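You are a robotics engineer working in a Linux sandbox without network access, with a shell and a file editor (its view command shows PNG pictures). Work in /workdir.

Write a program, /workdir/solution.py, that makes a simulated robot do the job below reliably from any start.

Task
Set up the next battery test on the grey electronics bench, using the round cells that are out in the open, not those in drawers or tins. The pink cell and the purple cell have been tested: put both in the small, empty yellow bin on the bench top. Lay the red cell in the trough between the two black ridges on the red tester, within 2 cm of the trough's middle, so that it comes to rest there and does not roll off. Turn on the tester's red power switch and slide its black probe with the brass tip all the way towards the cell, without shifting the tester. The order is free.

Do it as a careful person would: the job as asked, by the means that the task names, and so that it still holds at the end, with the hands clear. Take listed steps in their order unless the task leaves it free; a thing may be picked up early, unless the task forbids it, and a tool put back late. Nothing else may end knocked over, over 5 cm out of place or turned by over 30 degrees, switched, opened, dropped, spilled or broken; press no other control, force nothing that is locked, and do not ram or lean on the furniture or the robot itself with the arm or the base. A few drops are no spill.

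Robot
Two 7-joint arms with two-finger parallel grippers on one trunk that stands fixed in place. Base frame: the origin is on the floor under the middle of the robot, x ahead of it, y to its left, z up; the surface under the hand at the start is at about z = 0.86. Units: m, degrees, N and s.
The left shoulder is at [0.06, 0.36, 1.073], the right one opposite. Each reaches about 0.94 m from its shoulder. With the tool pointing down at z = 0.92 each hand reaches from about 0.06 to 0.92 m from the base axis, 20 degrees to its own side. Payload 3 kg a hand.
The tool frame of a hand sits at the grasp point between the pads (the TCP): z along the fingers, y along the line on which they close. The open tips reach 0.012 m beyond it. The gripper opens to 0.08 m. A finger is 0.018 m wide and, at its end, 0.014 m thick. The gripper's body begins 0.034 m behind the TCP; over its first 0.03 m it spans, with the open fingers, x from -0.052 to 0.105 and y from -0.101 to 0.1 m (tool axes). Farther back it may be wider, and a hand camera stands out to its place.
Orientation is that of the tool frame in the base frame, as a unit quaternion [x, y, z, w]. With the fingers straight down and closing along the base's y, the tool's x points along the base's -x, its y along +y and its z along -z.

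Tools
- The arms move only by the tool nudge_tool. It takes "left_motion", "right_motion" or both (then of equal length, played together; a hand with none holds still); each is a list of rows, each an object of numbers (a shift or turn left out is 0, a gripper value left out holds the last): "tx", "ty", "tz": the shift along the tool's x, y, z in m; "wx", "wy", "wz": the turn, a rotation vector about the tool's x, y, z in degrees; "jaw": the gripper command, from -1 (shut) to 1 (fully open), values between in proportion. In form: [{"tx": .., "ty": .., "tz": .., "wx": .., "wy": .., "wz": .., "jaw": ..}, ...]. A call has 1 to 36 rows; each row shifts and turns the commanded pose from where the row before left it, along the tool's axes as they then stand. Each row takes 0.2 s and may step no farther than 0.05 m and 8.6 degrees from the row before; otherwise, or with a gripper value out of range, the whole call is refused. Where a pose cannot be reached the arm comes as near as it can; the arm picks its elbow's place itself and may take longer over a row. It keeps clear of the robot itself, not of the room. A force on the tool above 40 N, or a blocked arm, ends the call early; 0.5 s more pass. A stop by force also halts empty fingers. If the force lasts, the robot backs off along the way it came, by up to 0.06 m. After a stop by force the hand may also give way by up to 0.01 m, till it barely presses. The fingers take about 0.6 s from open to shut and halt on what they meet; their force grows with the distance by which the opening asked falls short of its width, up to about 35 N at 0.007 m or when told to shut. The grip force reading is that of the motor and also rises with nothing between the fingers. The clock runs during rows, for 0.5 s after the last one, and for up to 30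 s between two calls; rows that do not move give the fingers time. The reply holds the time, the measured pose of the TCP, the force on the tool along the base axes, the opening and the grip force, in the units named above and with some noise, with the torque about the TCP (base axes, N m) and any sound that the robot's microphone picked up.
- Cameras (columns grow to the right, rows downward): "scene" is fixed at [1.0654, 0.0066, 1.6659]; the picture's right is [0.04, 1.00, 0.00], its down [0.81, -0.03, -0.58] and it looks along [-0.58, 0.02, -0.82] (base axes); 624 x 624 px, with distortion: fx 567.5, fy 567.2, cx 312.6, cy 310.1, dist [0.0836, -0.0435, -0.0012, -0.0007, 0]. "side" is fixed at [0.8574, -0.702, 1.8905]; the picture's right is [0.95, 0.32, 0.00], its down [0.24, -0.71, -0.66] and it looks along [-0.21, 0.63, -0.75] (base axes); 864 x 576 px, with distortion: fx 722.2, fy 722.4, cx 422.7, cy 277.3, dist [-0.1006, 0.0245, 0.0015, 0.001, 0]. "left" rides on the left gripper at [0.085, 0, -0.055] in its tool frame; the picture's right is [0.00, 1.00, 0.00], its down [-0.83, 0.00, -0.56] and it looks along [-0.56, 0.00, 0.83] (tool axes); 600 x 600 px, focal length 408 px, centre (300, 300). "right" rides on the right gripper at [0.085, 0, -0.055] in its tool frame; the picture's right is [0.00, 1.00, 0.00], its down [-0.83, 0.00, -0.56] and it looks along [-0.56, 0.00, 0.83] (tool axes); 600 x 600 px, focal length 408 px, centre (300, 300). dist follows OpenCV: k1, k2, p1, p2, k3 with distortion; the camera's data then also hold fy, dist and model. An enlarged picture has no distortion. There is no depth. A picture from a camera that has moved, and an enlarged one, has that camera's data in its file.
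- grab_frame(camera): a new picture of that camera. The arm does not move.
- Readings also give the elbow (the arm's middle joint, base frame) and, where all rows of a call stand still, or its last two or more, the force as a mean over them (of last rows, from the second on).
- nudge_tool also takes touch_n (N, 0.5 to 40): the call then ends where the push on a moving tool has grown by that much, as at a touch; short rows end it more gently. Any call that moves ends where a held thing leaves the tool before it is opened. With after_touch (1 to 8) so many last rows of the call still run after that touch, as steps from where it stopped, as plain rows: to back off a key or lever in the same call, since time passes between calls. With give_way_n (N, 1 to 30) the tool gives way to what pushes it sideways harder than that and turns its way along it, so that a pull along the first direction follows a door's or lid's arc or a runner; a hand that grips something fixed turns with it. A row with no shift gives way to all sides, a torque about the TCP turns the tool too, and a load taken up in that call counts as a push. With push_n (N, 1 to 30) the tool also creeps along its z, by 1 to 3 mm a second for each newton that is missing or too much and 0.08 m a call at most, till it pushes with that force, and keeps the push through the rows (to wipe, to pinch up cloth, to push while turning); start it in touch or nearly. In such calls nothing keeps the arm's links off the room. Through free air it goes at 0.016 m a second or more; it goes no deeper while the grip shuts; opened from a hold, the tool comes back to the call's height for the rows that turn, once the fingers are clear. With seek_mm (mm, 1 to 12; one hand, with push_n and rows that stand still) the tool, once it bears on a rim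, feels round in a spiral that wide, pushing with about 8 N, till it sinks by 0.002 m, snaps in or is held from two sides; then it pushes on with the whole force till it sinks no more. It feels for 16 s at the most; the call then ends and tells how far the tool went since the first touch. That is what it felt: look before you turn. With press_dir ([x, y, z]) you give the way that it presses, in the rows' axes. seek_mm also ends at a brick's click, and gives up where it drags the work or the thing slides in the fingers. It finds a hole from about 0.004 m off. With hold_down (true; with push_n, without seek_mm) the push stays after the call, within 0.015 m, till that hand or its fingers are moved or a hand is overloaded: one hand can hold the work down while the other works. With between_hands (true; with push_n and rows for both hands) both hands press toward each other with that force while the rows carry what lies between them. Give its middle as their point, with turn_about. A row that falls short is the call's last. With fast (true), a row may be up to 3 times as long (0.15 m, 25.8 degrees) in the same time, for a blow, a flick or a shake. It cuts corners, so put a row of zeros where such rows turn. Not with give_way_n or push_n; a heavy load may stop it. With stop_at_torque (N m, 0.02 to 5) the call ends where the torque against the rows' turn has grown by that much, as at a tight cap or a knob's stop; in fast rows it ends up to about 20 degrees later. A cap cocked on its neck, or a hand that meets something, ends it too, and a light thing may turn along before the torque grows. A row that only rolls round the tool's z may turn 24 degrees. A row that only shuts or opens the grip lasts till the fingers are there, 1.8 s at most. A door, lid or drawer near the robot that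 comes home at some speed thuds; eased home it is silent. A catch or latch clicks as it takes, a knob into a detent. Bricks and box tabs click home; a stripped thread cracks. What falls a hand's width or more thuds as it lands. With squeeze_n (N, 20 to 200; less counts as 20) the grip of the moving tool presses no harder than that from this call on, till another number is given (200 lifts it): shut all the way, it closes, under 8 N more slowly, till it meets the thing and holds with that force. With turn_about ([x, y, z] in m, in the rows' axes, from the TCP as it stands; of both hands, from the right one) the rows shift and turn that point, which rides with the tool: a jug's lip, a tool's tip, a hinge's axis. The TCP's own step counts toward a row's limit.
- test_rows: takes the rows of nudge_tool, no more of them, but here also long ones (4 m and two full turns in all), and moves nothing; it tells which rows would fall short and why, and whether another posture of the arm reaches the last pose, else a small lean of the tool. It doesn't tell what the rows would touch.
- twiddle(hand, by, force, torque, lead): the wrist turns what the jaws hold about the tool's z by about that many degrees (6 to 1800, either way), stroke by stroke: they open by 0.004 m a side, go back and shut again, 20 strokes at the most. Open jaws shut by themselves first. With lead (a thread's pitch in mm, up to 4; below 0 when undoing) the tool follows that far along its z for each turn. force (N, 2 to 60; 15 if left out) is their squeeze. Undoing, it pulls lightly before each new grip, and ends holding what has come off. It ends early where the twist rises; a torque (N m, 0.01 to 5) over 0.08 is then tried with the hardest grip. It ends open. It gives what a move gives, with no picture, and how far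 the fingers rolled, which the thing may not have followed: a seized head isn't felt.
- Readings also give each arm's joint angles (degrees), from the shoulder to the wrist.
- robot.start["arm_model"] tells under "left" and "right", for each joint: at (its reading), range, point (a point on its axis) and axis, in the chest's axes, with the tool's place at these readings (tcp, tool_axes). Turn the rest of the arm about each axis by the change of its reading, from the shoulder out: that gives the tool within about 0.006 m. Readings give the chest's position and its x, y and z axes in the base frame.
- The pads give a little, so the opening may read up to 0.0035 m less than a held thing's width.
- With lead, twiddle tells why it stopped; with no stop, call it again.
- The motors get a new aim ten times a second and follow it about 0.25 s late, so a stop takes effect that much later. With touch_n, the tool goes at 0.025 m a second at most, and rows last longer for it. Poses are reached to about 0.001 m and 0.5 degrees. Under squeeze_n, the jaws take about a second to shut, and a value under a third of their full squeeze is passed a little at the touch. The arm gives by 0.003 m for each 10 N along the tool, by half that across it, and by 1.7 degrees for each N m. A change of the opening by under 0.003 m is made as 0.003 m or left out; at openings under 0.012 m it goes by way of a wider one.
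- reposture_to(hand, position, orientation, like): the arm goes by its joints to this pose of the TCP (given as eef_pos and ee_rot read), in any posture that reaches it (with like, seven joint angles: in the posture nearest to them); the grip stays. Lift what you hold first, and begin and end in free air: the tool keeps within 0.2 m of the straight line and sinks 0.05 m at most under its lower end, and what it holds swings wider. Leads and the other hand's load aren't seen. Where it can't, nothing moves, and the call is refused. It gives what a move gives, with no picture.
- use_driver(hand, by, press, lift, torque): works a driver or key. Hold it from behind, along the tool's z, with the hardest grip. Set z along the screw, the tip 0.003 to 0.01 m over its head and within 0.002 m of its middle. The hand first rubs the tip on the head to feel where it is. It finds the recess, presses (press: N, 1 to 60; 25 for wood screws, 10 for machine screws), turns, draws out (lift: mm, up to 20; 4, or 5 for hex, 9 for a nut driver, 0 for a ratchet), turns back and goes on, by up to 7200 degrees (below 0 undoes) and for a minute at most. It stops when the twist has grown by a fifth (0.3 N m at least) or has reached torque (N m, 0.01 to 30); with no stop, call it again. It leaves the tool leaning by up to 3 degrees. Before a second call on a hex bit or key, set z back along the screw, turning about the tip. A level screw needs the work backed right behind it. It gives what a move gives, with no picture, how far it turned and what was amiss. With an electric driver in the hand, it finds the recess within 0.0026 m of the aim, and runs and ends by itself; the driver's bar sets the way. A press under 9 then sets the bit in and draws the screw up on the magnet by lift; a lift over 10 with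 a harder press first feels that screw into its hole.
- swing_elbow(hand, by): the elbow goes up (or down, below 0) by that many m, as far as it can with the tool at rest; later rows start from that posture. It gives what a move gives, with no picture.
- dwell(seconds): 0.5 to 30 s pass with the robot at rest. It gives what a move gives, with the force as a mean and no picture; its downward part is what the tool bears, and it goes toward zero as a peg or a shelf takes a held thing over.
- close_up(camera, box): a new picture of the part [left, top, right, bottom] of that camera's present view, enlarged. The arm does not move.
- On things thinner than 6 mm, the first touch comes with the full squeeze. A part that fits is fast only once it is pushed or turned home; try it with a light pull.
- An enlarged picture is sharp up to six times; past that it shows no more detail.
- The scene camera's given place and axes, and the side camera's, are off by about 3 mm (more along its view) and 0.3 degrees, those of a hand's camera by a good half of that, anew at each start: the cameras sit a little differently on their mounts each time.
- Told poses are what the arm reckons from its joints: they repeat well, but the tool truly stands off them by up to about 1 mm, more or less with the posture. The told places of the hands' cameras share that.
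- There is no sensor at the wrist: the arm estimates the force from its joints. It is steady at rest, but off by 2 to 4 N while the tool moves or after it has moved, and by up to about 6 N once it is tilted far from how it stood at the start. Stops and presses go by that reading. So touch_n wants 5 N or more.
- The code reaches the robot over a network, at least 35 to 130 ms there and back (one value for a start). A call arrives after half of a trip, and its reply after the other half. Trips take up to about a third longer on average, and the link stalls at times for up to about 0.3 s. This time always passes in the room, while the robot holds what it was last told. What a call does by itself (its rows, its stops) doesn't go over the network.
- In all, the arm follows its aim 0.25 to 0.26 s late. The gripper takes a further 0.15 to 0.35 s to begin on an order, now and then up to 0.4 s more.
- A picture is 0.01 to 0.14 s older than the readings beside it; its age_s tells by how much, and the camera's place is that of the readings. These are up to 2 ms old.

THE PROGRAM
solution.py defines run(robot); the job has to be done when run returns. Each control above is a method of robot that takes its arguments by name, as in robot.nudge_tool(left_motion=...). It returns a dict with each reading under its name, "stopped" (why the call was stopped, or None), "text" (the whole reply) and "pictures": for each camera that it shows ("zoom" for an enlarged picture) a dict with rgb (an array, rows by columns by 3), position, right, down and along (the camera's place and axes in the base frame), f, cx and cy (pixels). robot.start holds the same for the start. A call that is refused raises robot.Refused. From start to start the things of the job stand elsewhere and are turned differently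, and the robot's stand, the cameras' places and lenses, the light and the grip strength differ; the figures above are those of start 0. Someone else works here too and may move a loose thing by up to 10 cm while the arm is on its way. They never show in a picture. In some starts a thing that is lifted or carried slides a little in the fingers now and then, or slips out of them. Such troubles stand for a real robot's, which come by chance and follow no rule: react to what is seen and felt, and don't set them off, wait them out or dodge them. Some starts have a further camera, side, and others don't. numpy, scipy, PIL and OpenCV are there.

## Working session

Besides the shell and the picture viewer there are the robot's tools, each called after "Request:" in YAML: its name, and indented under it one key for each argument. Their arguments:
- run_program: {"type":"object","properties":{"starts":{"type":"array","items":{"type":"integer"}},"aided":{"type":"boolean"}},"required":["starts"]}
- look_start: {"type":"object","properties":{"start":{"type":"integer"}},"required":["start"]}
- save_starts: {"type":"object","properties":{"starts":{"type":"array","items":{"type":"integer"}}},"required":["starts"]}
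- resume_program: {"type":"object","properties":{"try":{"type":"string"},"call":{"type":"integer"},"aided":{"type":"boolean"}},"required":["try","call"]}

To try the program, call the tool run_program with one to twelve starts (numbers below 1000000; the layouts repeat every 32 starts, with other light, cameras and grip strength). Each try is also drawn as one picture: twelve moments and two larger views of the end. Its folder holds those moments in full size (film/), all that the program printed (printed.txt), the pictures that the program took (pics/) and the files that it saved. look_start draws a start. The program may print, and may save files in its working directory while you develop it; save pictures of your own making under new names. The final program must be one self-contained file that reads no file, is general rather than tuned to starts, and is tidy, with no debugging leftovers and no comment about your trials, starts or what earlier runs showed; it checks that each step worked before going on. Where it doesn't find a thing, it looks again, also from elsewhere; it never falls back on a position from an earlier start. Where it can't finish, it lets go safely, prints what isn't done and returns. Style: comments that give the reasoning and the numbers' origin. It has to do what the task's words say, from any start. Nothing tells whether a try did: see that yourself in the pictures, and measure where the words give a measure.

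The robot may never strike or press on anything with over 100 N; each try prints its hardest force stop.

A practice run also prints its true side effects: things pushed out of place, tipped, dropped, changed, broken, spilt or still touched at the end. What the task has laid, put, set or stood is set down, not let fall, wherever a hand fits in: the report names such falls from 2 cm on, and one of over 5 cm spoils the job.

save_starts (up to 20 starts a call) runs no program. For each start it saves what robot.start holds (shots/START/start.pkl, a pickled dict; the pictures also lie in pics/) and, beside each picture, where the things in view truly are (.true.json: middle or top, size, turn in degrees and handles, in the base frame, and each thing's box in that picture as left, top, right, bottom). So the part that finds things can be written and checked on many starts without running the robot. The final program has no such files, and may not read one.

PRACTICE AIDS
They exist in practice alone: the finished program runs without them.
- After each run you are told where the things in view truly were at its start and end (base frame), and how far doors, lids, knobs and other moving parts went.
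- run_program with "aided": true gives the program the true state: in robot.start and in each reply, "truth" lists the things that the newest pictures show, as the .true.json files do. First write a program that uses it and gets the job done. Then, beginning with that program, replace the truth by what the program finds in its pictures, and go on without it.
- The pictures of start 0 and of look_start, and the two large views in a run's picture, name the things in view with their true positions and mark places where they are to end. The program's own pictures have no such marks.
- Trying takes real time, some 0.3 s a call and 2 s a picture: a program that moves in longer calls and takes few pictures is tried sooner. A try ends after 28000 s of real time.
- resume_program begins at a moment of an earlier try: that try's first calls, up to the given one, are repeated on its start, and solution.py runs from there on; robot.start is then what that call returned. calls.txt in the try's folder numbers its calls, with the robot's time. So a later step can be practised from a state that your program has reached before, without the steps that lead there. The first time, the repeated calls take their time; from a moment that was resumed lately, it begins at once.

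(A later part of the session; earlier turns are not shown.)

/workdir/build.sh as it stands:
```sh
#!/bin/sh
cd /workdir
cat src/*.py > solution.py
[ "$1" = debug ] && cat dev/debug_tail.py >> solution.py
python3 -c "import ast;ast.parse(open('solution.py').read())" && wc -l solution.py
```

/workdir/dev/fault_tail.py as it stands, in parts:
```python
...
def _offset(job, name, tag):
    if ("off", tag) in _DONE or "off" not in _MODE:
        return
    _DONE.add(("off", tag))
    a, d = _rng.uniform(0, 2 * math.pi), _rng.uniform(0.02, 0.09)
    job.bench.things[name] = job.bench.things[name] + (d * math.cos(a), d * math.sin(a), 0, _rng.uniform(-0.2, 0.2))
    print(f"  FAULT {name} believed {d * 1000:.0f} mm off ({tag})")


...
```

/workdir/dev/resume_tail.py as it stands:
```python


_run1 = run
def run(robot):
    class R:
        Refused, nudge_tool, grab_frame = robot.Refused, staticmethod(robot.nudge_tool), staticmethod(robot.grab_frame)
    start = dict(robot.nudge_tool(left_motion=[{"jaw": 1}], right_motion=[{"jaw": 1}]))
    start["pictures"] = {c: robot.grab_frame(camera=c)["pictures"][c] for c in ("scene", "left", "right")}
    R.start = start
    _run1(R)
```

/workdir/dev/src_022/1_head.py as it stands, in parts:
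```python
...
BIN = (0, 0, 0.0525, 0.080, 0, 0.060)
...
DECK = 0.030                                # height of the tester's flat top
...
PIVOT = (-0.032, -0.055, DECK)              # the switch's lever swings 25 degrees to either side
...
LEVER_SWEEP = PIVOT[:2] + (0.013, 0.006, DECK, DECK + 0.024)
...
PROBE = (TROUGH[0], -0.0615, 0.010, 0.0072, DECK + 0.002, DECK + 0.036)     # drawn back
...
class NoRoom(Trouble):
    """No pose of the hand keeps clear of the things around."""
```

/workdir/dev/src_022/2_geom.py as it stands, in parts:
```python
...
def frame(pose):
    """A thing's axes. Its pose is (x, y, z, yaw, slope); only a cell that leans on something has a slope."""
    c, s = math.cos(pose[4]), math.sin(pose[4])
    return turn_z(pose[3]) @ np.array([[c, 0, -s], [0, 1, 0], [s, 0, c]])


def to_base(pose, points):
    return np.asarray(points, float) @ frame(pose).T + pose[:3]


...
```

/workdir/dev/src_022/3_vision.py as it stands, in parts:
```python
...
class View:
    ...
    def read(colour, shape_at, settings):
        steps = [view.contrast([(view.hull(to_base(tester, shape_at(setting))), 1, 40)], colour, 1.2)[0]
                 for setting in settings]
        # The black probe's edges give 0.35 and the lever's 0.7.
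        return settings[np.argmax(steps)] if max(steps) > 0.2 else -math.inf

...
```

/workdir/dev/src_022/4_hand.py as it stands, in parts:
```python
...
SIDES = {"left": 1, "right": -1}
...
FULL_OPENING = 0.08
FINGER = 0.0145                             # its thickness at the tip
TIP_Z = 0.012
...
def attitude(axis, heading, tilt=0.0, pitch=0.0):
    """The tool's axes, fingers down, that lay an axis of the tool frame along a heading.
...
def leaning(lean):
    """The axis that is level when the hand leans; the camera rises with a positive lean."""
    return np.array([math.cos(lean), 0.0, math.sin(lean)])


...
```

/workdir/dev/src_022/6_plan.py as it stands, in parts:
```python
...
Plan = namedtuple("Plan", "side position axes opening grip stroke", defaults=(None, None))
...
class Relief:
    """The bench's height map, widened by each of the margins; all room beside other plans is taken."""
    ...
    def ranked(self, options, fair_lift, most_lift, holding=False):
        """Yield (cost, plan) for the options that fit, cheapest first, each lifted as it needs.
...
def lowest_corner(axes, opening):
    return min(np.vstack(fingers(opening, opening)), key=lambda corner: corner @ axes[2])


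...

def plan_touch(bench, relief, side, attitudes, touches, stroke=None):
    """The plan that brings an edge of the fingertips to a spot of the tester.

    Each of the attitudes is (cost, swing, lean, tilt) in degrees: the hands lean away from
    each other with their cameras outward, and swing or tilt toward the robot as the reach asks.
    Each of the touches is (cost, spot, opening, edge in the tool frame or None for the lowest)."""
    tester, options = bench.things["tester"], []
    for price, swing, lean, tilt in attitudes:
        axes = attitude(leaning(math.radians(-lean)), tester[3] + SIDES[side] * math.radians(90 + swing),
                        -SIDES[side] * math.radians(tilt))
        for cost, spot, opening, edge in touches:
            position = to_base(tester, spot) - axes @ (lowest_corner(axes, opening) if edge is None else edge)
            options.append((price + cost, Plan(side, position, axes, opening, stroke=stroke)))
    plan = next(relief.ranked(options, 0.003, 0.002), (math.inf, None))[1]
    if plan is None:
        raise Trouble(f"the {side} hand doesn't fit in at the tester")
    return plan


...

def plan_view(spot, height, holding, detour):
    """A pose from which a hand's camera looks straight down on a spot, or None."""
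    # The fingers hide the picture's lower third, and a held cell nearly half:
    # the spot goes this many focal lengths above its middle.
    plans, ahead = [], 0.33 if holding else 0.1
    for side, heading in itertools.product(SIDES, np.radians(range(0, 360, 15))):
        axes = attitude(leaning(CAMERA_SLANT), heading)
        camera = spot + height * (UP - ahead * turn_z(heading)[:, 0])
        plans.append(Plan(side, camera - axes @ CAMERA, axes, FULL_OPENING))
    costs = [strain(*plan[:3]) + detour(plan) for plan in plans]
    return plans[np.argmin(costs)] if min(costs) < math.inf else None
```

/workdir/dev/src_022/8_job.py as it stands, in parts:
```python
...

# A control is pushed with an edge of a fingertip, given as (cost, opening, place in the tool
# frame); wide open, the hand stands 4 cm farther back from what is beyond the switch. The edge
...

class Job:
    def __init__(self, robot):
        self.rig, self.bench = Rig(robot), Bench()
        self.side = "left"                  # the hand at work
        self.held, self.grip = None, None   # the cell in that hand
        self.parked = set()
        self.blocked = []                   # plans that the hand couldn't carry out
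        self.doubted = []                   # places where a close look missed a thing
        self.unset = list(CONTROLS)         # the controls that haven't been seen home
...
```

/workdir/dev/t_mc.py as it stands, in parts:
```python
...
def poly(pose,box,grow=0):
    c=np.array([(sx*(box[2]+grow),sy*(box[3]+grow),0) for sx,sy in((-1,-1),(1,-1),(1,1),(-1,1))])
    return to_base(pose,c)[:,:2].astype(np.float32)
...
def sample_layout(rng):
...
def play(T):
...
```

```bash
cd /workdir && python3 dev/t_ctl.py $(seq 0 31) | grep -v gaps > /tmp/ctl_before.txt; python3 - <<'E'
import re
s=open('src/6_plan.py').read()
a=s.index('def plan_touch'); b=s.index('def plan_view')
s=s[:a]+'''def plan_touch(bench, relief, side, touches, stroke=None):
    """The plan that brings an edge of the fingertips to a spot of the tester.

    Each of the touches is (cost, attitude, spot, opening, edge in the tool frame or None for the
    lowest). An attitude is (swing, lean, tilt) in degrees: the hands lean away from each other
    with their cameras outward, and swing or tilt toward the robot as the reach asks."""
    tester, options = bench.things["tester"], []
    for cost, angles, spot, opening, edge in touches:
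        swing, lean, tilt = np.radians(angles)
        axes = attitude(leaning(-lean), tester[3] + SIDES[side] * (math.pi / 2 + swing), -SIDES[side] * tilt)
        position = to_base(tester, spot) - axes @ (lowest_corner(axes, opening) if edge is None else edge)
        options.append((cost, Plan(side, position, axes, opening, stroke=stroke)))
    plan = next(relief.ranked(options, 0.003, 0.002), (math.inf, None))[1]
    if plan is None:
        raise NoRoom(f"the {side} hand doesn't fit in at the tester")
    return plan


def plan_push(bench, control):
    """The right hand's way to work a control, with half of its press as the way that the hand may go."""
    touches = [(cost + (more / 10) ** 2 + (tilt / (25 if tilt > 0 else 10)) ** 2,
                (swing, lean + more, tilt), control.spot, opening, edge)
               for more in (0, -6, 6) for tilt in range(-24, 37, 4)
               for cost, swing, lean, opening, edge in control.ways]
    stroke = frame(bench.things["tester"]) @ (control.stroke + np.divide(control.press, 2))
    return plan_touch(bench, Relief(bench, [control.part]), "right", touches, stroke)


def plan_hold(bench, pushes):
    """The left hand's way to press on the bare deck, beside the right hand's pushes.

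    The nearer the tester's middle it presses, the less leverage a stiff switch has to turn
    the tester. There the hand needs to be open, with its upper finger beyond the cell. On a
    far tester it reaches only the strip in front of the display, leaning well toward its shoulder."""
    attitudes = [(((lean - 28) / 10) ** 2 + (tilt / 25) ** 2, (0, lean, tilt))
                 for lean in (28, 22, 32) for tilt in range(0, 37, 4)]
    attitudes += [(3 + (lean / 40) ** 2, (swing, lean, tilt))
                  for swing in (45, 60, 75, 90) for lean in (32, 40, 45, 50) for tilt in (4, 12)]
    spots = [(0, -0.008, 0.025), (2, -0.008, 0.04), (3, -0.046, 0.02), (5, -0.046, 0.045), (12, -0.046, 0.06)]
    touches = [(price + cost + opening / 0.05, angles, (x, y, DECK), opening, None) for price, angles in attitudes
               for cost, x, y in spots for opening in (0, 0.03, 0.04, 0.05, 0.06, FULL_OPENING)]
    return plan_touch(bench, Relief(bench, beside=pushes), "left", touches)


'''+s[b:]
open('src/6_plan.py','w').write(s)
s=open('src/8_job.py').read()
a=s.index('# A control is pushed'); b=s.index('class Job')
s=s[:a]+'''# A control is pushed with an edge of a fingertip; each of its ways is (cost, swing, lean,
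# opening, that edge in the tool frame). All but the first are for a bin that stands close by.
# The edge comes down on a spot 4 mm short of the part, and its stroke leads to the part's end
# stop. The arm gives 1 mm for each 2 to 3 N, so a further press of 10 to 15 N takes the part
# home. The lever then leans away and is pressed down as much as ahead, which also holds the
# tester. Beyond "home" a control counts as done: the lever ends at 25 degrees, and the probe
# meets the cell after 19 mm.
Control = namedtuple("Control", "part ways spot stroke press home")
CONTROLS = {
    "switch": Control(
        part=LEVER_SWEEP,
        ways=[(0, 0, 20, 0, (0, -FINGER, TIP_Z)),
              (2, 0, 20, FULL_OPENING, (0, -FULL_OPENING / 2 - FINGER, TIP_Z))],
        spot=(PIVOT[0] - 0.019, PIVOT[1], DECK + 0.015),
        stroke=(0.024, 0, 0.003), press=(0.004, 0, -0.009), home=math.radians(21)),
    "probe": Control(
        part=PROBE,
        ways=[(0, 0, 20, 0, (-0.009, 0, 0.009)),
              (4, 45, 30, 0, (-0.009, FINGER, 0.009)),
              (4, -45, -25, 0, (-0.009, -FINGER, 0.009))],
        spot=(PROBE[0], PROBE[1] - PROBE[3] - 0.0055, DECK + 0.024),
        stroke=(0, 0.023, 0), press=(0, 0.003, 0), home=0.0175),
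}


'''+s[b:]
open('src/8_job.py','w').write(s)
E
python3 dev/t_ctl.py $(seq 0 31) | grep -v gaps > /tmp/ctl_after.txt; diff /tmp/ctl_before.txt /tmp/ctl_after.txt; wc -l /tmp/ctl_after.txt
cat > dev/t_mc2.py <<'E'
exec(open('/workdir/dev/t_mc.py').read().rsplit("if __name__",1)[0])
for s in map(int,sys.argv[1:]):
    T=sample_layout(np.random.default_rng(s)); t=time.time(); ok,log=play(dict(T))
    print(s,ok,T['tester'][:2],'gap',round(T['tester'][0]-0.06-poly(T['bin'],BIN)[:,0].max(),3),list(Counter(log).items()),f'{time.time()-t:.0f}s',flush=True)
E
python3 dev/t_mc2.py $(cat /tmp/mc0.txt /tmp/mc1.txt | grep False | cut -d' ' -f1)
```

```text
42 /tmp/ctl_after.txt
4 False [ 0.91 -0.13] gap 0.02 [('roll pink', 1), ('regrasp red', 5), ('ends pink', 1), ("the left hand doesn't fit in at the tester", 1)] 9s
13 True [0.86 0.02] gap 0.025 [] 1s
64 False [ 0.91 -0.13] gap 0.035 [('regrasp red', 5), ("the left hand doesn't fit in at the tester", 1)] 8s
66 False [ 0.91 -0.13] gap 0.089 [('noroom pink', 5)] 1s
98 True [ 0.91 -0.13] gap 0.024 [] 1s
106 True [ 0.91 -0.13] gap 0.027 [] 2s
110 False [ 0.91 -0.13] gap 0.034 [("the left hand doesn't fit in at the tester", 1)] 2s
119 False [ 0.91 -0.13] gap 0.026 [('regrasp red', 5)] 8s
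134 False [ 0.91 -0.13] gap 0.027 [('regrasp red', 5)] 9s
153 True [ 0.91 -0.13] gap 0.035 [] 1s
197 False [ 0.91 -0.13] gap 0.015 [('regrasp red', 5)] 7s
201 False [ 0.91 -0.13] gap 0.029 [('ends pink', 1), ('regrasp red', 5)] 8s
208 True [ 0.91 -0.13] gap 0.022 [] 3s
229 True [0.86 0.02] gap 0.025 [] 1s
275 True [ 0.91 -0.13] gap 0.016 [] 3s
316 False [ 0.91 -0.13] gap 0.018 [('noroom pink', 5), ('ends red', 1), ('regrasp red', 1), ("the left hand doesn't fit in at the tester", 1)] 3s
318 False [ 0.91 -0.13] gap 0.018 [('regrasp red', 5)] 9s
328 False [ 0.91 -0.13] gap 0.02 [('regrasp red', 5)] 8s
360 False [ 0.91 -0.13] gap 0.025 [("the left hand doesn't fit in at the tester", 1)] 1s
373 True [ 0.91 -0.13] gap 0.025 [] 3s
```

```bash
cd /workdir && cat dev/t_ctl.py | head -30; python3 dev/t_ctl.py $(seq 0 31) 2>&1 | grep gaps | cut -c1-60 | tr '\n' ';'; sed -n 44,52p runs/022_start28/calls.txt | cut -c1-150; cat dev/cap_tail.py
```

```text
exec(open('/workdir/dev/t_reach.py').read().rsplit("if __name__",1)[0])
from scipy.spatial import cKDTree
def desc(B,p,without=(),beside=()):
    t=B.things['tester']; tips=np.vstack(fingers(p.opening,p.opening))@p.axes.T+p.position
    low=to_thing(t,tips[tips[:,2].argmin()])
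    l=Relief(B,without,beside).lifts(p,False)
    return f"low {(low*1000).round().astype(int)} op {p.opening} z {p.axes[:,2].round(2)} r {posture(*p[:3])[0]:.3f} lifts {(l*1000).round().clip(0,99).astype(int)}"
if __name__=='__main__':
  done=set()
  for i in map(int,sys.argv[1:]):
    B=bench_of(i); 
    try:
        t0=time.time(); P={n:plan_push(B,c) for n,c in CONTROLS.items()}; H=plan_hold(B,list(P.values())); dt=time.time()-t0
    except Trouble as e: print(i,e); continue
    full=lambda pl: swept(pl,np.vstack([surface(p,0.006) for p in HAND+fingers(pl.opening,pl.opening)]))
    T=cKDTree(full(H)); gaps=[round(1000*T.query(full(q))[0].min()) for p in P.values() for q in (p,hover(p,B.z))]
    key=(tuple(B.things['tester'][:2].round(2)),desc(B,P['switch'],[LEVER_SWEEP]),desc(B,P['probe'],[PROBE]),desc(B,H,(),list(P.values())))
    if key in done: continue
    done.add(key)
    print(i,B.things['tester'][:2],'gaps',gaps,'%.1fs'%dt,'\n   sw',key[1],'\n   pr',key[2],'\n   ho',key[3])
0 [ 0.81 -0.03] gaps [26, 44, 29, 43] 0.3s ;1 [ 0.86 -0.08] gaps [21, 42, 42, 50] 0.3s ;5 [ 0.81 -0.03] gaps [27, 46, 28, 43] 0.3s ;8 [0.81 0.07] gaps [26, 44, 29, 42] 0.3s ;9 [0.81 0.02] gaps [26, 44, 29, 42] 0.3s ;12 [ 0.81 -0.03] gaps [26, 43, 29, 43] 0.3s ;17 [ 0.81 -0.03] gaps [26, 43, 29, 43] 0.3s ;18 [ 0.86 -0.03] gaps [26, 45, 29, 39] 0.3s ;20 [0.86 0.02] gaps [27, 47, 29, 40] 0.3s ;23 [0.81 0.02] gaps [40, 50, 28, 43] 0.4s ;24 [ 0.81 -0.03] gaps [19, 32, 29, 43] 0.4s ;26 [ 0.91 -0.13] gaps [17, 22, 45, 42] 0.3s ;27 [ 0.81 -0.13] gaps [26, 44, 30, 47] 0.3s ;31 [ 0.81 -0.08] gaps [26, 44, 29, 45] 0.3s ;44 99.3 s nudge_tool
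45 100.5 s nudge_tool
46 103.0 s nudge_tool
47 103.1 s grab_frame
48 106.8 s nudge_tool
49 106.8 s grab_frame
50 111.4 s nudge_tool
51 116.3 s nudge_tool
52 116.4 s grab_frame

def _push(self, name, plan):
    if name != "switch": return
    self.travel(hover(plan, self.bench.z), alone=False)
    self.lower(plan)
    self.rig.shift("right", np.array([0.022, 0, 0.001]), 0.002)
    for i in range(14):
        self.rig.shift("right", np.array([0.0015, 0, 0]), 0.002)
        print("      left", self.rig.readings["left_ft_force"], self.rig.readings["left_eef_pos"])
    self.rig.shift("right", np.array([-0.02, 0, 0]), 0.005)
    MOST_TRIES = globals()["MOST_TRIES"] = 0
Job.push = _push
```

```bash
cd /workdir && for r in 018_start20 018_start26 020_start26; do echo $r; ls runs/$r; cat runs/$r/printed.txt | cut -c1-120 | head -5; grep -n grab runs/$r/calls.txt | cut -d: -f2 | awk '{printf "%s(%s) ",$1,$2}'; echo; done; ls runs/018_start20/pics | head -40
```

```text
018_start20
calls.txt
film
film.png
pics
printed.txt
solution.py
The test is set up.
3(9.5) 5(11.9) 7(15.4) 9(20.2) 15(31.7) 22(46.2) 24(50.5) 30(62.5) 37(74.8) 39(79.8) 45(92.3) 52(103.6) 54(107.3) 58(123.3) 61(128.7) 78(163.2) 80(166.8) 
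018_start26
calls.txt
film
film.png
pics
printed.txt
solution.py
work controls: the left hand doesn't fit in at the tester
work controls: the left hand doesn't fit in at the tester
work controls: the left hand doesn't fit in at the tester
work controls: the left hand doesn't fit in at the tester
work controls: the left hand doesn't fit in at the tester
3(10.3) 5(12.9) 7(16.4) 9(23.3) 15(36.6) 22(49.1) 24(53.1) 30(66.3) 37(78.7) 39(82.8) 45(95.3) 53(107.5) 55(111.2) 58(118.5) 60(122.1) 63(129.4) 66(134.0) 69(141.3) 71(144.9) 74(152.2) 76(156.0) 79(163.4) 
020_start26
calls.txt
film
film.png
log.pkl
pics
printed.txt
solution.py
     bin [ 0.6688 -0.2091  0.86  ] 85 q0.86 s1.00 
     tester [ 0.9051 -0.1358  0.86  ] -0 q0.84 s1.00 
     red [ 0.9295 -0.1333  0.899 ] 91 q0.78 s1.00 
     pink [ 0.7015 -0.2062  0.873 ] 85 q0.87 s1.00 
     purple [ 0.6446 -0.2025  0.873 ] 86 q0.82 s1.00 
3(10.3) 5(12.9) 7(16.4) 9(23.3) 15(36.6) 22(49.1) 24(53.1) 30(66.3) 37(78.7) 39(82.8) 45(95.3) 53(107.5) 55(111.2) 58(118.5) 60(122.1) 63(129.4) 66(134.0) 69(141.3) 71(142.3) 72(142.4) 73(142.5) 76(148.4) 78(150.9) 80(154.7) 83(164.5) 86(170.6) 104(207.4) 107(212.1) 
000_left.json
000_left.png
000_right.json
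000_right.png
000_scene.json
000_scene.png
000_side.json
000_side.png
004_left.json
004_left.png
006_left.json
006_left.png
009_left.json
009_left.png
011_left.json
011_left.png
019_left.json
019_left.png
029_left.json
029_left.png
031_left.json
031_left.png
039_left.json
039_left.png
048_left.json
048_left.png
051_left.json
051_left.png
059_left.json
059_left.png
068_left.json
068_left.png
070_left.json
070_left.png
076_right.json
076_right.png
079_right.json
079_right.png
100_right.json
100_right.png
```

```bash
cd /workdir && ./build.sh debug && cat dev/resume_tail.py >> solution.py && echo '
CONTROLS["probe"] = CONTROLS["probe"]._replace(ways=CONTROLS["probe"].ways[1:2])' >> solution.py
```

```text
1545 solution.py
```

Request:
resume_program:
  try: "018_start20"
  call: 52

```text
start 20: the program ran to its end; ended at 186 s after 38 calls; force stops 0; side effects: none; picture: runs/023_start20/film.png
truly, at the start (base frame, m): lithium cell middle [0.749, 0.153, 0.869], turned 142.0 degrees; bin top [0.59, -0.05, 0.864], turned -180.0 degrees; lithium cell middle [0.604, 0.198, 0.869], turned 71.0 degrees; lithium cell middle [0.614, 0.092, 0.869], turned -90.0 degrees; tester trough top [0.885, 0.023, 0.89], turned -90.0 degrees; cell tester power switch middle [0.823, -0.035, 0.903], turned to -0.0 degrees (shut 0.0, open 50.0); cell tester probe middle [0.885, -0.041, 0.908], slid to 0.0 (shut 0.0, open 0.02); memory chip middle [0.564, -0.283, 0.864], turned -102.0 degrees; breadboard middle [0.582, -0.185, 0.864], turned -83.0 degrees; memory chip middle [0.564, -0.367, 0.864], turned -80.0 degrees; servo middle [0.653, -0.374, 0.874], turned -86.0 degrees; panel jack middle [0.66, 0.35, 0.87], turned -90.0 degrees; screwdriver middle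 [0.682, -0.239, 0.871], turned -103.0 degrees; panel lead middle [0.743, 0.216, 0.863]; potentiometer middle [0.563, -0.429, 0.871], turned -78.0 degrees; control knob middle [0.661, -0.432, 0.868], turned -77.0 degrees
truly, at the end (base frame, m): lithium cell middle [0.587, -0.018, 0.873], turned -178.0 degrees; bin top [0.59, -0.05, 0.864], turned -180.0 degrees; lithium cell middle [0.59, -0.079, 0.873], turned 0.0 degrees; lithium cell middle [0.885, 0.029, 0.899], turned -92.0 degrees; tester trough top [0.885, 0.023, 0.89], turned -90.0 degrees; cell tester power switch middle [0.833, -0.035, 0.903], turned to 50.0 degrees (shut 0.0, open 50.0); cell tester probe middle [0.885, -0.023, 0.908], slid to 0.0185 (shut 0.0, open 0.02); capacitor middle [0.562, -0.49, 0.875], turned -80.0 degrees; lithium cell middle [0.57, 0.53, 0.869], turned -180.0 degrees; lithium cell middle [0.57, 0.45, 0.869], turned -180.0 degrees; block battery middle [0.57, -0.6, 0.868], turned -180.0 degrees; potentiometer middle [0.563, -0.429, 0.871], turned -78.0 degrees; memory chip middle [0.564, -0.367, 0.864], turned -80.0 degrees; control knob middle [0.661, -0.432, 0.868], turned -77.0 degrees; servo middle [0.653, -0.374, 0.874], turned -86.0 degrees; fan jack middle [0.66, 0.65, 0.87], turned -90.0 degrees
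truly, parts that move: cell tester power switch turns from 0 (shut) to 50 (open) degrees: -0 at the start, -0 to 50 on the way, 50 at the end; cell tester probe slides from 0 (shut) to 20 (open) mm: 0 at the start, 0 to 18.7 on the way, 18.5 at the end; pack charger start button slides from 0 (shut) to 3 (open) mm: -0 at the start, -0 to -0 on the way, -0 at the end; bench power supply power switch turns from 0 (shut) to 50 (open) degrees: -0 at the start, -0 to -0 on the way, -0 at the end; pack charger power switch turns from 0 (shut) to 50 (open) degrees: -0 at the start, -0 to -0 on the way, -0 at the end; pack charger current dial turns from 0 (shut) to 180 (open) degrees: 0 at the start, 0 to 0 on the way, 0 at the end
                                                                                                                                                                                                                                                                                                                                                                                                                                                                                                                                                                                                                                                                                                                                                                                                                                                                                                                                                                                                                                                                                                                                                                                                                                                                                                                                                                                                                                                                                                                                                                                                                                                                                                                                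                                                                                                                                                                                                                                                                                                                                                                                                                                                                                                                                                                                                                                                                                                                                                                                                                                                  calls 34 real 249
```

```bash
cd /workdir && cut -c1-190 runs/023_start20/printed.txt | sed -n '/CONTROLS/,$p' | head -48; ./build.sh debug && cat dev/resume_tail.py >> solution.py && echo '
CONTROLS["probe"] = CONTROLS["probe"]._replace(ways=CONTROLS["probe"].ways[2:3])' >> solution.py
```

```text
     CONTROLS -25 deg 0.00 mm
  #8 t123 l 23r  at [0.4  0.52 1.12] e [-0.9 -0.3  0.5] 0.3d F[-0.8, 0.6, 0.5] op 0.08 j7 -15.4 
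  #9 t128 r 20r  at [ 0.7927 -0.0394  0.9636] e [-0.6 -0.2 -0.5] 0.2d F[0.1, 1.1, 0.1] op 0.0 j7 -79.9 
  #10 t132 l 21r  at [0.8716 0.0458 0.9668] e [-0.4 -0.8 -0.5] 0.3d F[1.6, -1.7, 1.4] op 0.0296 j7 -106.9 
  #11 picture right look/work_controls/attempt/work real 178s
     confirm tester q0.75 s0.91 d [1.1 0.2] 
  LOWER left [0.8716 0.0458 0.9191] z [ 0.4  -0.53 -0.75] x [ 0.25  0.85 -0.47] op 0.030 None posture [  0.684 -90.867]
  #12 t136 l 11r {'touch_n': 8} at [0.8716 0.0458 0.9191] e [0.5 0.1 0.4] 0.3d F[0.0, -2.6, 0.9] op 0.0296 j7 -109.5 
  #13 t138 l 8r {'push_n': 30, 'hold_down': True} at [0.8716 0.0458 0.9191] e [-1.6 -0.5 -2.9] 0.8d F[7.7, 0.9, 28.5] op 0.0276 j7 -110.7 
  #14 picture right look/work_controls/attempt/work real 185s
     confirm tester q0.71 s0.81 d [0.9 0. ] 
  #15 t140 r 2r  at [ 0.7927 -0.0394  0.9636] e [0.3 0.1 0.3] 0.3d F[-0.1, 0.5, -0.8] op 0.0 j7 -79.8 
  LOWER right [ 0.7927 -0.0394  0.9141] z [ 0.13  0.34 -0.93] x [ 0.04 -0.94 -0.34] op 0.000 None posture [  0.663 -73.   ]
  #16 t143 r 11r {'touch_n': 8} at [ 0.7927 -0.0394  0.9141] e [ 0.1 -0.8 -0.1] 0.2d F[0.6, -1.0, 1.6] op 0.0 j7 -82.1 
  #17 t146 r 14r  at [ 0.8167 -0.0394  0.9171] e [-0.8  0.1  1.7] 0.1d F[-6.4, -1.4, 3.5] op 0.0 j7 -80.9 
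  #18 t148 r 6r  at [ 0.8207 -0.0394  0.9081] e [-1.2  0.7  9.3] 0.5d F[-11.3, -3.1, 14.2] op 0.0 j7 -80.8 
  #19 t149 r 2r  at [ 0.8127 -0.0394  0.9167] e [ 0.7  0.7 -0.1] 0.3d F[0.3, 0.7, 0.7] op 0.0 j7 -81.1 
  #20 t150 r 4r  at [ 0.8127 -0.0394  0.9636] e [ 0.5 -0.4  0.2] 0.2d F[1.0, 0.2, -1.0] op 0.0 j7 -79.6 
  #21 t152 r 7r  at [ 0.885  -0.0726  0.9668] e [-0.2  0.7  1.1] 0.4d F[-0.1, -1.5, -1.1] op 0.0 j7 -37.4 
  LOWER right [ 0.885  -0.0726  0.9214] z [ 0.52  0.18 -0.83] x [-0.52 -0.71 -0.48] op 0.000 None posture [  0.686 -29.972]
  #22 t155 r 11r {'touch_n': 8} at [ 0.885  -0.0726  0.9214] e [0.1 0.6 0.2] 0.3d F[1.4, -1.3, -1.0] op 0.0 j7 -37.7 
  #23 t158 r 13r  at [ 0.8851 -0.0496  0.9214] e [ 0.6 -0.2 -0.2] 0.3d F[1.9, -6.3, -1.9] op 0.0 j7 -26.4 
  #24 t160 r 3r  at [ 0.8851 -0.0466  0.9214] e [ 0.5 -2.   0. ] 0.3d F[-3.7, -10.3, -1.7] op 0.0 j7 -26.4 
  #25 t161 r 2r  at [ 0.8851 -0.0536  0.9214] e [0.4 1.3 0. ] 0.2d F[1.1, -0.9, -0.6] op 0.0 j7 -26.9 
  #26 t162 r 4r  at [ 0.8851 -0.0536  0.9668] e [ 0.4  0.9 -0.1] 0.2d F[0.3, -1.3, 0.2] op 0.0 j7 -27.0 
  #27 t164 l 6r  at [0.8716 0.0458 0.9791] e [ -6.1  -2.4 -25.7] 0.2d F[-0.9, -1.0, 0.0] op 0.0296 j7 -107.9 
  #28 t165 l 2r  at [0.8655 0.0434 0.967 ] e [0.2 0.1 0.6] 0.0d F[1.7, -1.4, 1.9] op 0.0296 j7 -107.0 
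  #29 t170 l 21r  at [0.4  0.52 1.12] e [ 0.4 -0.1  1. ] 0.3d F[0.2, -1.8, 0.4] op 0.0296 j7 -16.2 
  #30 t175 r 18r  at [0.7962 0.0195 1.0068] e [ 0.4  0.9 -0.7] 0.4d F[1.8, -1.2, -1.3] op 0.0796 j7 -126.7 
  #31 picture right look/look_down/inspect_tester/work_controls real 236s
     tester [0.8595 0.0185 0.86  ] -0 q0.88 s1.00 
     red [0.8844 0.0284 0.899 ] 87 q0.87 s1.00 
     CONTROLS 25 deg 18.50 mm
  #32 t178 r 8r  at [ 0.6561 -0.0254  1.1668] e [-0.2  1.2 -1. ] 0.3d F[0.6, -0.6, -0.7] op 0.0796 j7 -129.6 
  #33 picture right look/look_down/survey/attempt real 241s
     bin [ 0.5883 -0.051   0.86  ] 180 q0.85 s1.00 
     tester [0.8591 0.0178 0.86  ] -0 q0.85 s1.00 
     pink [ 0.5871 -0.0187  0.873 ] 1 q0.85 s1.00 
     purple [ 0.5877 -0.08    0.873 ] -1 q0.79 s1.00 
     red [0.8832 0.028  0.899 ] 87 q0.88 s1.00 
  #34 t186 r 24r  at [ 0.4  -0.52  1.12] e [ 0.2  1.1 -0.2] 0.2d F[0.2, 2.0, 1.7] op 0.0796 j7 -25.2 
The test is set up.
                                                                                                                                                                                              
1545 solution.py
```

Request:
resume_program:
  try: "018_start26"
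  call: 53

```text
start 26: the program ran to its end; ended at 187 s after 40 calls; force stops 0; side effects: none; picture: runs/024_start26/film.png
truly, at the start (base frame, m): lithium cell middle [0.804, -0.005, 0.869], turned -176.0 degrees; bin top [0.674, -0.203, 0.864], turned 86.0 degrees; lithium cell middle [0.66, 0.05, 0.869], turned -180.0 degrees; lithium cell middle [0.675, -0.068, 0.869], turned -90.0 degrees; tester trough top [0.935, -0.127, 0.89], turned -90.0 degrees; cell tester power switch middle [0.873, -0.185, 0.903], turned to -0.0 degrees (shut 0.0, open 50.0); cell tester probe middle [0.935, -0.191, 0.908], slid to 0.0 (shut 0.0, open 0.02); breadboard middle [0.632, -0.335, 0.864], turned -83.0 degrees; memory chip middle [0.614, -0.433, 0.864], turned -102.0 degrees; parts bin middle [0.674, -0.203, 0.89], turned 86.0 degrees; screwdriver middle [0.732, -0.389, 0.871], turned -103.0 degrees; memory chip middle [0.614, -0.517, 0.864], turned -80.0 degrees; servo middle [0.703, -0.524, 0.874], turned -86.0 degrees; panel jack middle [0.71, 0.2, 0.87], turned -90.0 degrees; lithium cell middle [0.62, 0.3, 0.869], turned -180.0 degrees; potentiometer middle [0.613, -0.579, 0.871], turned -78.0 degrees
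truly, at the end (base frame, m): lithium cell middle [0.702, -0.206, 0.873], turned -95.0 degrees; bin top [0.674, -0.203, 0.864], turned 85.0 degrees; lithium cell middle [0.646, -0.201, 0.873], turned 85.0 degrees; lithium cell middle [0.937, -0.12, 0.899], turned -90.0 degrees; tester trough top [0.935, -0.127, 0.89], turned -90.0 degrees; cell tester power switch middle [0.883, -0.185, 0.903], turned to 50.0 degrees (shut 0.0, open 50.0); cell tester probe middle [0.935, -0.172, 0.908], slid to 0.019 (shut 0.0, open 0.02); memory chip middle [0.614, -0.517, 0.864], turned -80.0 degrees; potentiometer middle [0.613, -0.579, 0.871], turned -78.0 degrees; memory chip middle [0.614, -0.433, 0.864], turned -102.0 degrees; capacitor middle [0.612, -0.64, 0.875], turned -80.0 degrees; lithium cell middle [0.62, 0.38, 0.869], turned -180.0 degrees; servo middle [0.703, -0.524, 0.874], turned -86.0 degrees; breadboard middle [0.632, -0.335, 0.864], turned -83.0 degrees; fan jack middle [0.71, 0.5, 0.87], turned -90.0 degrees; lithium cell middle [0.62, 0.3, 0.869], turned -180.0 degrees
truly, parts that move: cell tester power switch turns from 0 (shut) to 50 (open) degrees: -0 at the start, -0 to 50 on the way, 50 at the end; cell tester probe slides from 0 (shut) to 20 (open) mm: 0 at the start, 0 to 19.1 on the way, 19 at the end; pack charger start button slides from 0 (shut) to 3 (open) mm: -0 at the start, -0 to -0 on the way, -0 at the end; bench power supply power switch turns from 0 (shut) to 50 (open) degrees: -0 at the start, -0 to -0 on the way, -0 at the end; pack charger power switch turns from 0 (shut) to 50 (open) degrees: -0 at the start, -0 to -0 on the way, -0 at the end; pack charger current dial turns from 0 (shut) to 180 (open) degrees: 0 at the start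, 0 to 0 on the way, 0 at the end
                                                                                                                                                                                                                                                                                                                                                                                                                                                                                                                                                                                                                                                                                                                                                                                                                                                                                                                                                                                                                                                                                                                                                                                                                                                                                                                                                                                                                                                                                                                                                                                                                                                                                                                                                                                                                                                                                                                                                                                                                                                                                                                                                                                                                                                                                                                                                                                                                                                              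                                                                                                                    calls 36 real 253
```

```bash
cd /workdir && cut -c1-190 runs/024_start26/printed.txt | sed -n '/CONTROLS/,$p' | head -34; grep -h -B3 "push_n" runs/0*/printed.txt | grep -E "LOWER|push_n" | sed -E 's/.*(z \[[^]]*\]).*op ([0-9.]*).*/\1 \2/; s/.* e (\[.*)op.*/   \1/' | paste - - | tail -32
```

```text
     CONTROLS -23 deg 0.25 mm
  #8 t127 r 13r  at [ 0.8429 -0.1891  0.9636] e [-0.3  1.   0.1] 0.3d F[0.4, 0.1, 0.5] op 0.0 j7 -81.4 
  #9 t132 l 22r  at [ 0.861  -0.0316  0.9712] e [ 0.3 -0.7 -0.5] 0.2d F[0.4, 0.9, 2.4] op 0.08 j7 44.2 
  #10 picture right look/work_controls/attempt/work real 166s
     confirm tester q0.77 s0.92 d [0.7 2. ] 
  LOWER left [ 0.861  -0.0316  0.9105] z [ 0.64  0.05 -0.76] x [-0.77  0.05 -0.64] op 0.080 None posture [ 0.707 37.192]
  #11 t136 l 14r {'touch_n': 8} at [ 0.861  -0.0316  0.9105] e [ 0.4 -0.2 -0.2] 0.2d F[0.1, 0.5, 2.0] op 0.08 j7 46.8 
  #12 t138 l 8r {'push_n': 30, 'hold_down': True} at [ 0.861  -0.0316  0.9105] e [-0.9  0.1 -4.5] 2.7d F[6.1, 9.7, 27.5] op 0.0787 j7 49.8 
  #13 picture right look/work_controls/attempt/work real 176s
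     confirm tester q0.78 s0.87 d [0.7 1.9] 
  #14 t141 r 2r  at [ 0.8429 -0.1891  0.9636] e [0.4 0.3 0.5] 0.4d F[0.0, -0.4, -0.1] op 0.0 j7 -81.6 
  LOWER right [ 0.8429 -0.1891  0.9141] z [ 0.13  0.34 -0.93] x [ 0.05 -0.94 -0.34] op 0.000 None posture [  0.676 -84.607]
  #15 t143 r 11r {'touch_n': 8} at [ 0.8429 -0.1891  0.9141] e [ 0.3  0.3 -0.1] 0.2d F[-0.7, -0.9, 0.0] op 0.0 j7 -82.5 
  #16 t147 r 14r  at [ 0.8669 -0.1892  0.9171] e [-1.1 -0.1  2.2] 0.3d F[-8.5, -1.6, 1.9] op 0.0 j7 -82.7 
  #17 t149 r 6r  at [ 0.8709 -0.1892  0.9081] e [-1.   0.4  9.7] 0.7d F[-13.3, -1.7, 13.2] op 0.0 j7 -82.9 
  #18 t150 r 2r  at [ 0.8629 -0.1892  0.9167] e [0.4 0.6 0.2] 0.4d F[-0.3, -0.1, -1.5] op 0.0 j7 -82.7 
  #19 t151 r 4r  at [ 0.8629 -0.1892  0.9636] e [-0.   0.7  0.3] 0.3d F[0.6, -0.9, -1.2] op 0.0 j7 -81.8 
  #20 t153 r 8r  at [ 0.925  -0.2203  0.9634] e [-0.   0.7  0.6] 0.3d F[-0.6, 0.3, 0.8] op 0.0 j7 -102.5 
  LOWER right [ 0.925  -0.2203  0.919 ] z [ 0.56 -0.04 -0.83] x [ 0.52 -0.76  0.39] op 0.000 None posture [   0.69  -115.621]
  #21 t156 r 10r {'touch_n': 8} at [ 0.925  -0.2203  0.919 ] e [0.7 0.5 0.6] 0.2d F[-0.2, 0.8, -0.4] op 0.0 j7 -101.1 
  #22 t159 r 13r  at [ 0.9251 -0.1973  0.919 ] e [-0.1 -1.   0.9] 0.3d F[0.6, -3.4, 1.8] op 0.0 j7 -99.7 
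  #23 t160 r 3r  at [ 0.9251 -0.1943  0.919 ] e [ 0.  -1.2  0.8] 0.3d F[-1.0, -4.5, 1.3] op 0.0 j7 -99.6 
  #24 t161 r 2r  at [ 0.9251 -0.2013  0.919 ] e [-0.3  1.1  0.6] 0.2d F[-0.6, -0.5, -0.5] op 0.0 j7 -99.9 
  #25 t163 r 4r  at [ 0.9251 -0.2013  0.9634] e [0.  0.3 0.7] 0.2d F[-0.5, 0.5, 0.4] op 0.0 j7 -101.5 
  #26 t165 l 6r  at [ 0.861  -0.0316  0.9705] e [ -5.5  -3.  -24.4] 0.2d F[0.8, 1.5, 2.2] op 0.08 j7 46.3 
  #27 t166 l 3r  at [ 0.8555 -0.0346  0.9712] e [-0.2 -0.1 -0.1] 0.0d F[1.1, 1.9, 1.4] op 0.08 j7 45.1 
  #28 t171 l 22r  at [0.4  0.52 1.12] e [ 0.4  2.2 -1.4] 0.4d F[1.3, -0.1, 2.2] op 0.08 j7 -14.0 
  #29 t172 l 2r  at [0.4  0.52 1.12] e [ 0.5 -0.2 -0.2] 0.3d F[0.3, 0.2, 1.0] op 0.08 j7 -13.3 
  #30 t174 r 6r  at [ 0.8485 -0.1137  1.0068] e [-1.3  1.9 -0. ] 0.3d F[-0.1, -0.4, -0.5] op 0.08 j7 -119.6 
  #31 t175 r 2r  at [ 0.8485 -0.1137  1.0068] e [ 0.1 -0.2  0.7] 0.4d F[0.2, 0.3, -0.3] op 0.08 j7 -120.4 
  #32 picture right look/look_down/inspect_tester/work_controls real 237s
     tester [ 0.9096 -0.1301  0.86  ] 0 q0.89 s1.00 
     red [ 0.937  -0.1195  0.899 ] 90 q0.84 s1.00 
     CONTROLS 25 deg 19.00 mm
z [ 0.08 -0.47 -0.88] 0.000	   [ 0.6  0.2 -2.7] 0.9d F[4.2, -0.1, 27.6] 
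z [ 0.18 -0.47 -0.86] 0.000	   [-0.6  0.5 -2.4] 1.0d F[3.9, -1.1, 28.4] 
z [ 0.18 -0.47 -0.86] 0.000	   [-0.8  0.3 -2.8] 0.8d F[2.4, -0.4, 27.7] 
z [ 0.12 -0.47 -0.87] 0.000	   [-1.2  1.  -2.7] 0.9d F[4.9, -1.1, 27.6] 
z [ 0.12 -0.47 -0.87] 0.000	   [-0.3  1.  -2.3] 0.9d F[5.1, -2.6, 28.0] 
z [ 0.12 -0.47 -0.87] 0.000	   [ 0.2  0.9 -2.2] 1.0d F[4.0, -2.9, 28.1] 
z [ 0.47 -0.47 -0.75] 0.030	   [-2.6 -0.3 -3.7] 0.9d F[2.2, 2.9, 29.9] 
z [ 0.41 -0.47 -0.78] 0.030	   [-1.5  1.8 -3.3] 0.8d F[6.6, 1.1, 29.8] 
z [ 0.47 -0.47 -0.75] 0.030	   [-3.4 -0.7 -3.4] 1.2d F[4.7, 4.1, 29.5] 
z [ 0.42 -0.47 -0.78] 0.030	   [-1.3 -0.8 -2.7] 1.0d F[4.5, -1.3, 29.8] 
z [ 0.41 -0.47 -0.78] 0.030	   [-1.9 -1.  -3.5] 0.9d F[5.7, -0.9, 30.4] 
z [ 0.36 -0.47 -0.81] 0.030	   [-2.  -0.4 -2.9] 0.7d F[1.6, 1.6, 30.5] 
z [ 0.41 -0.47 -0.78] 0.030	   [-2.1  0.5 -2.9] 0.8d F[4.2, 1.9, 29.2] 
z [ 0.42 -0.47 -0.78] 0.030	   [-1.7  0.  -3.1] 1.2d F[5.7, 5.0, 28.7] 
z [ 0.36 -0.47 -0.81] 0.030	   [-1.8  0.  -2.5] 0.8d F[2.7, -0.2, 30.1] 
z [ 0.41 -0.47 -0.78] 0.030	   [-1.9 -1.7 -2.9] 0.9d F[7.5, -0.1, 28.3] 
z [ 0.42 -0.47 -0.78] 0.030	   [-1.9  1.7 -2.4] 0.7d F[4.7, 2.8, 29.2] 
z [ 0.42 -0.47 -0.78] 0.030	   [-1.5 -0.5 -3.3] 0.8d F[5.8, 3.9, 28.8] 
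z [ 0.41 -0.47 -0.78] 0.030	   [-1.9  0.6 -3.3] 1.2d F[6.2, 0.1, 29.1] 
z [ 0.41 -0.47 -0.78] 0.030	   [-1.6 -0.6 -3.6] 0.8d F[3.2, 2.7, 30.1] 
z [ 0.41 -0.47 -0.78] 0.030	   [-1.6  0.2 -3.3] 0.7d F[2.4, 1.7, 29.8] 
z [ 0.42 -0.47 -0.78] 0.030	   [-1.7  0.5 -3.2] 0.8d F[6.2, 2.6, 28.4] 
z [ 0.41 -0.47 -0.78] 0.030	   [-1.4  0.8 -2.5] 0.8d F[6.9, 1.2, 29.5] 
z [ 0.41 -0.47 -0.78] 0.030	   [-1.6 -0.2 -3.6] 0.9d F[4.0, 2.0, 30.1] 
z [ 0.4  -0.53 -0.75] 0.030	   [-1.4 -1.1 -2.9] 0.4d F[1.3, -1.3, 31.6] 
z [ 0.41 -0.47 -0.78] 0.030	   [-1.1  0.1 -3.4] 0.7d F[4.4, 2.6, 30.0] 
z [ 0.64  0.05 -0.76] 0.080	   [-1.1  0.5 -4.4] 2.9d F[3.8, 11.2, 27.8] 
z [ 0.64  0.05 -0.76] 0.080	   [-0.6  0.6 -4.7] 3.0d F[5.5, 8.1, 27.3] 
z [ 0.3  -0.47 -0.83] 0.040	   [-2.   0.4 -3.3] 0.4d F[6.1, 1.1, 28.9] 
z [ 0.42 -0.47 -0.78] 0.030	   [-0.2  0.5 -2.5] 1.2d F[4.0, 0.8, 29.1] 
z [ 0.4  -0.53 -0.75] 0.030	   [-1.6 -0.5 -2.9] 0.8d F[7.7, 0.9, 28.5] 
z [ 0.64  0.05 -0.76] 0.080	   [-0.9  0.1 -4.5] 2.7d F[6.1, 9.7, 27.5] 
```

```bash
cd /workdir && sed -i 's/0, _rng.uniform(-0.2, 0.2))/0, _rng.uniform(-0.2, 0.2), 0)/' dev/fault_tail.py && ./build.sh debug && sed 's/@MODE@/drop/' dev/fault_tail.py >> solution.py
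```

```text
1545 solution.py
```

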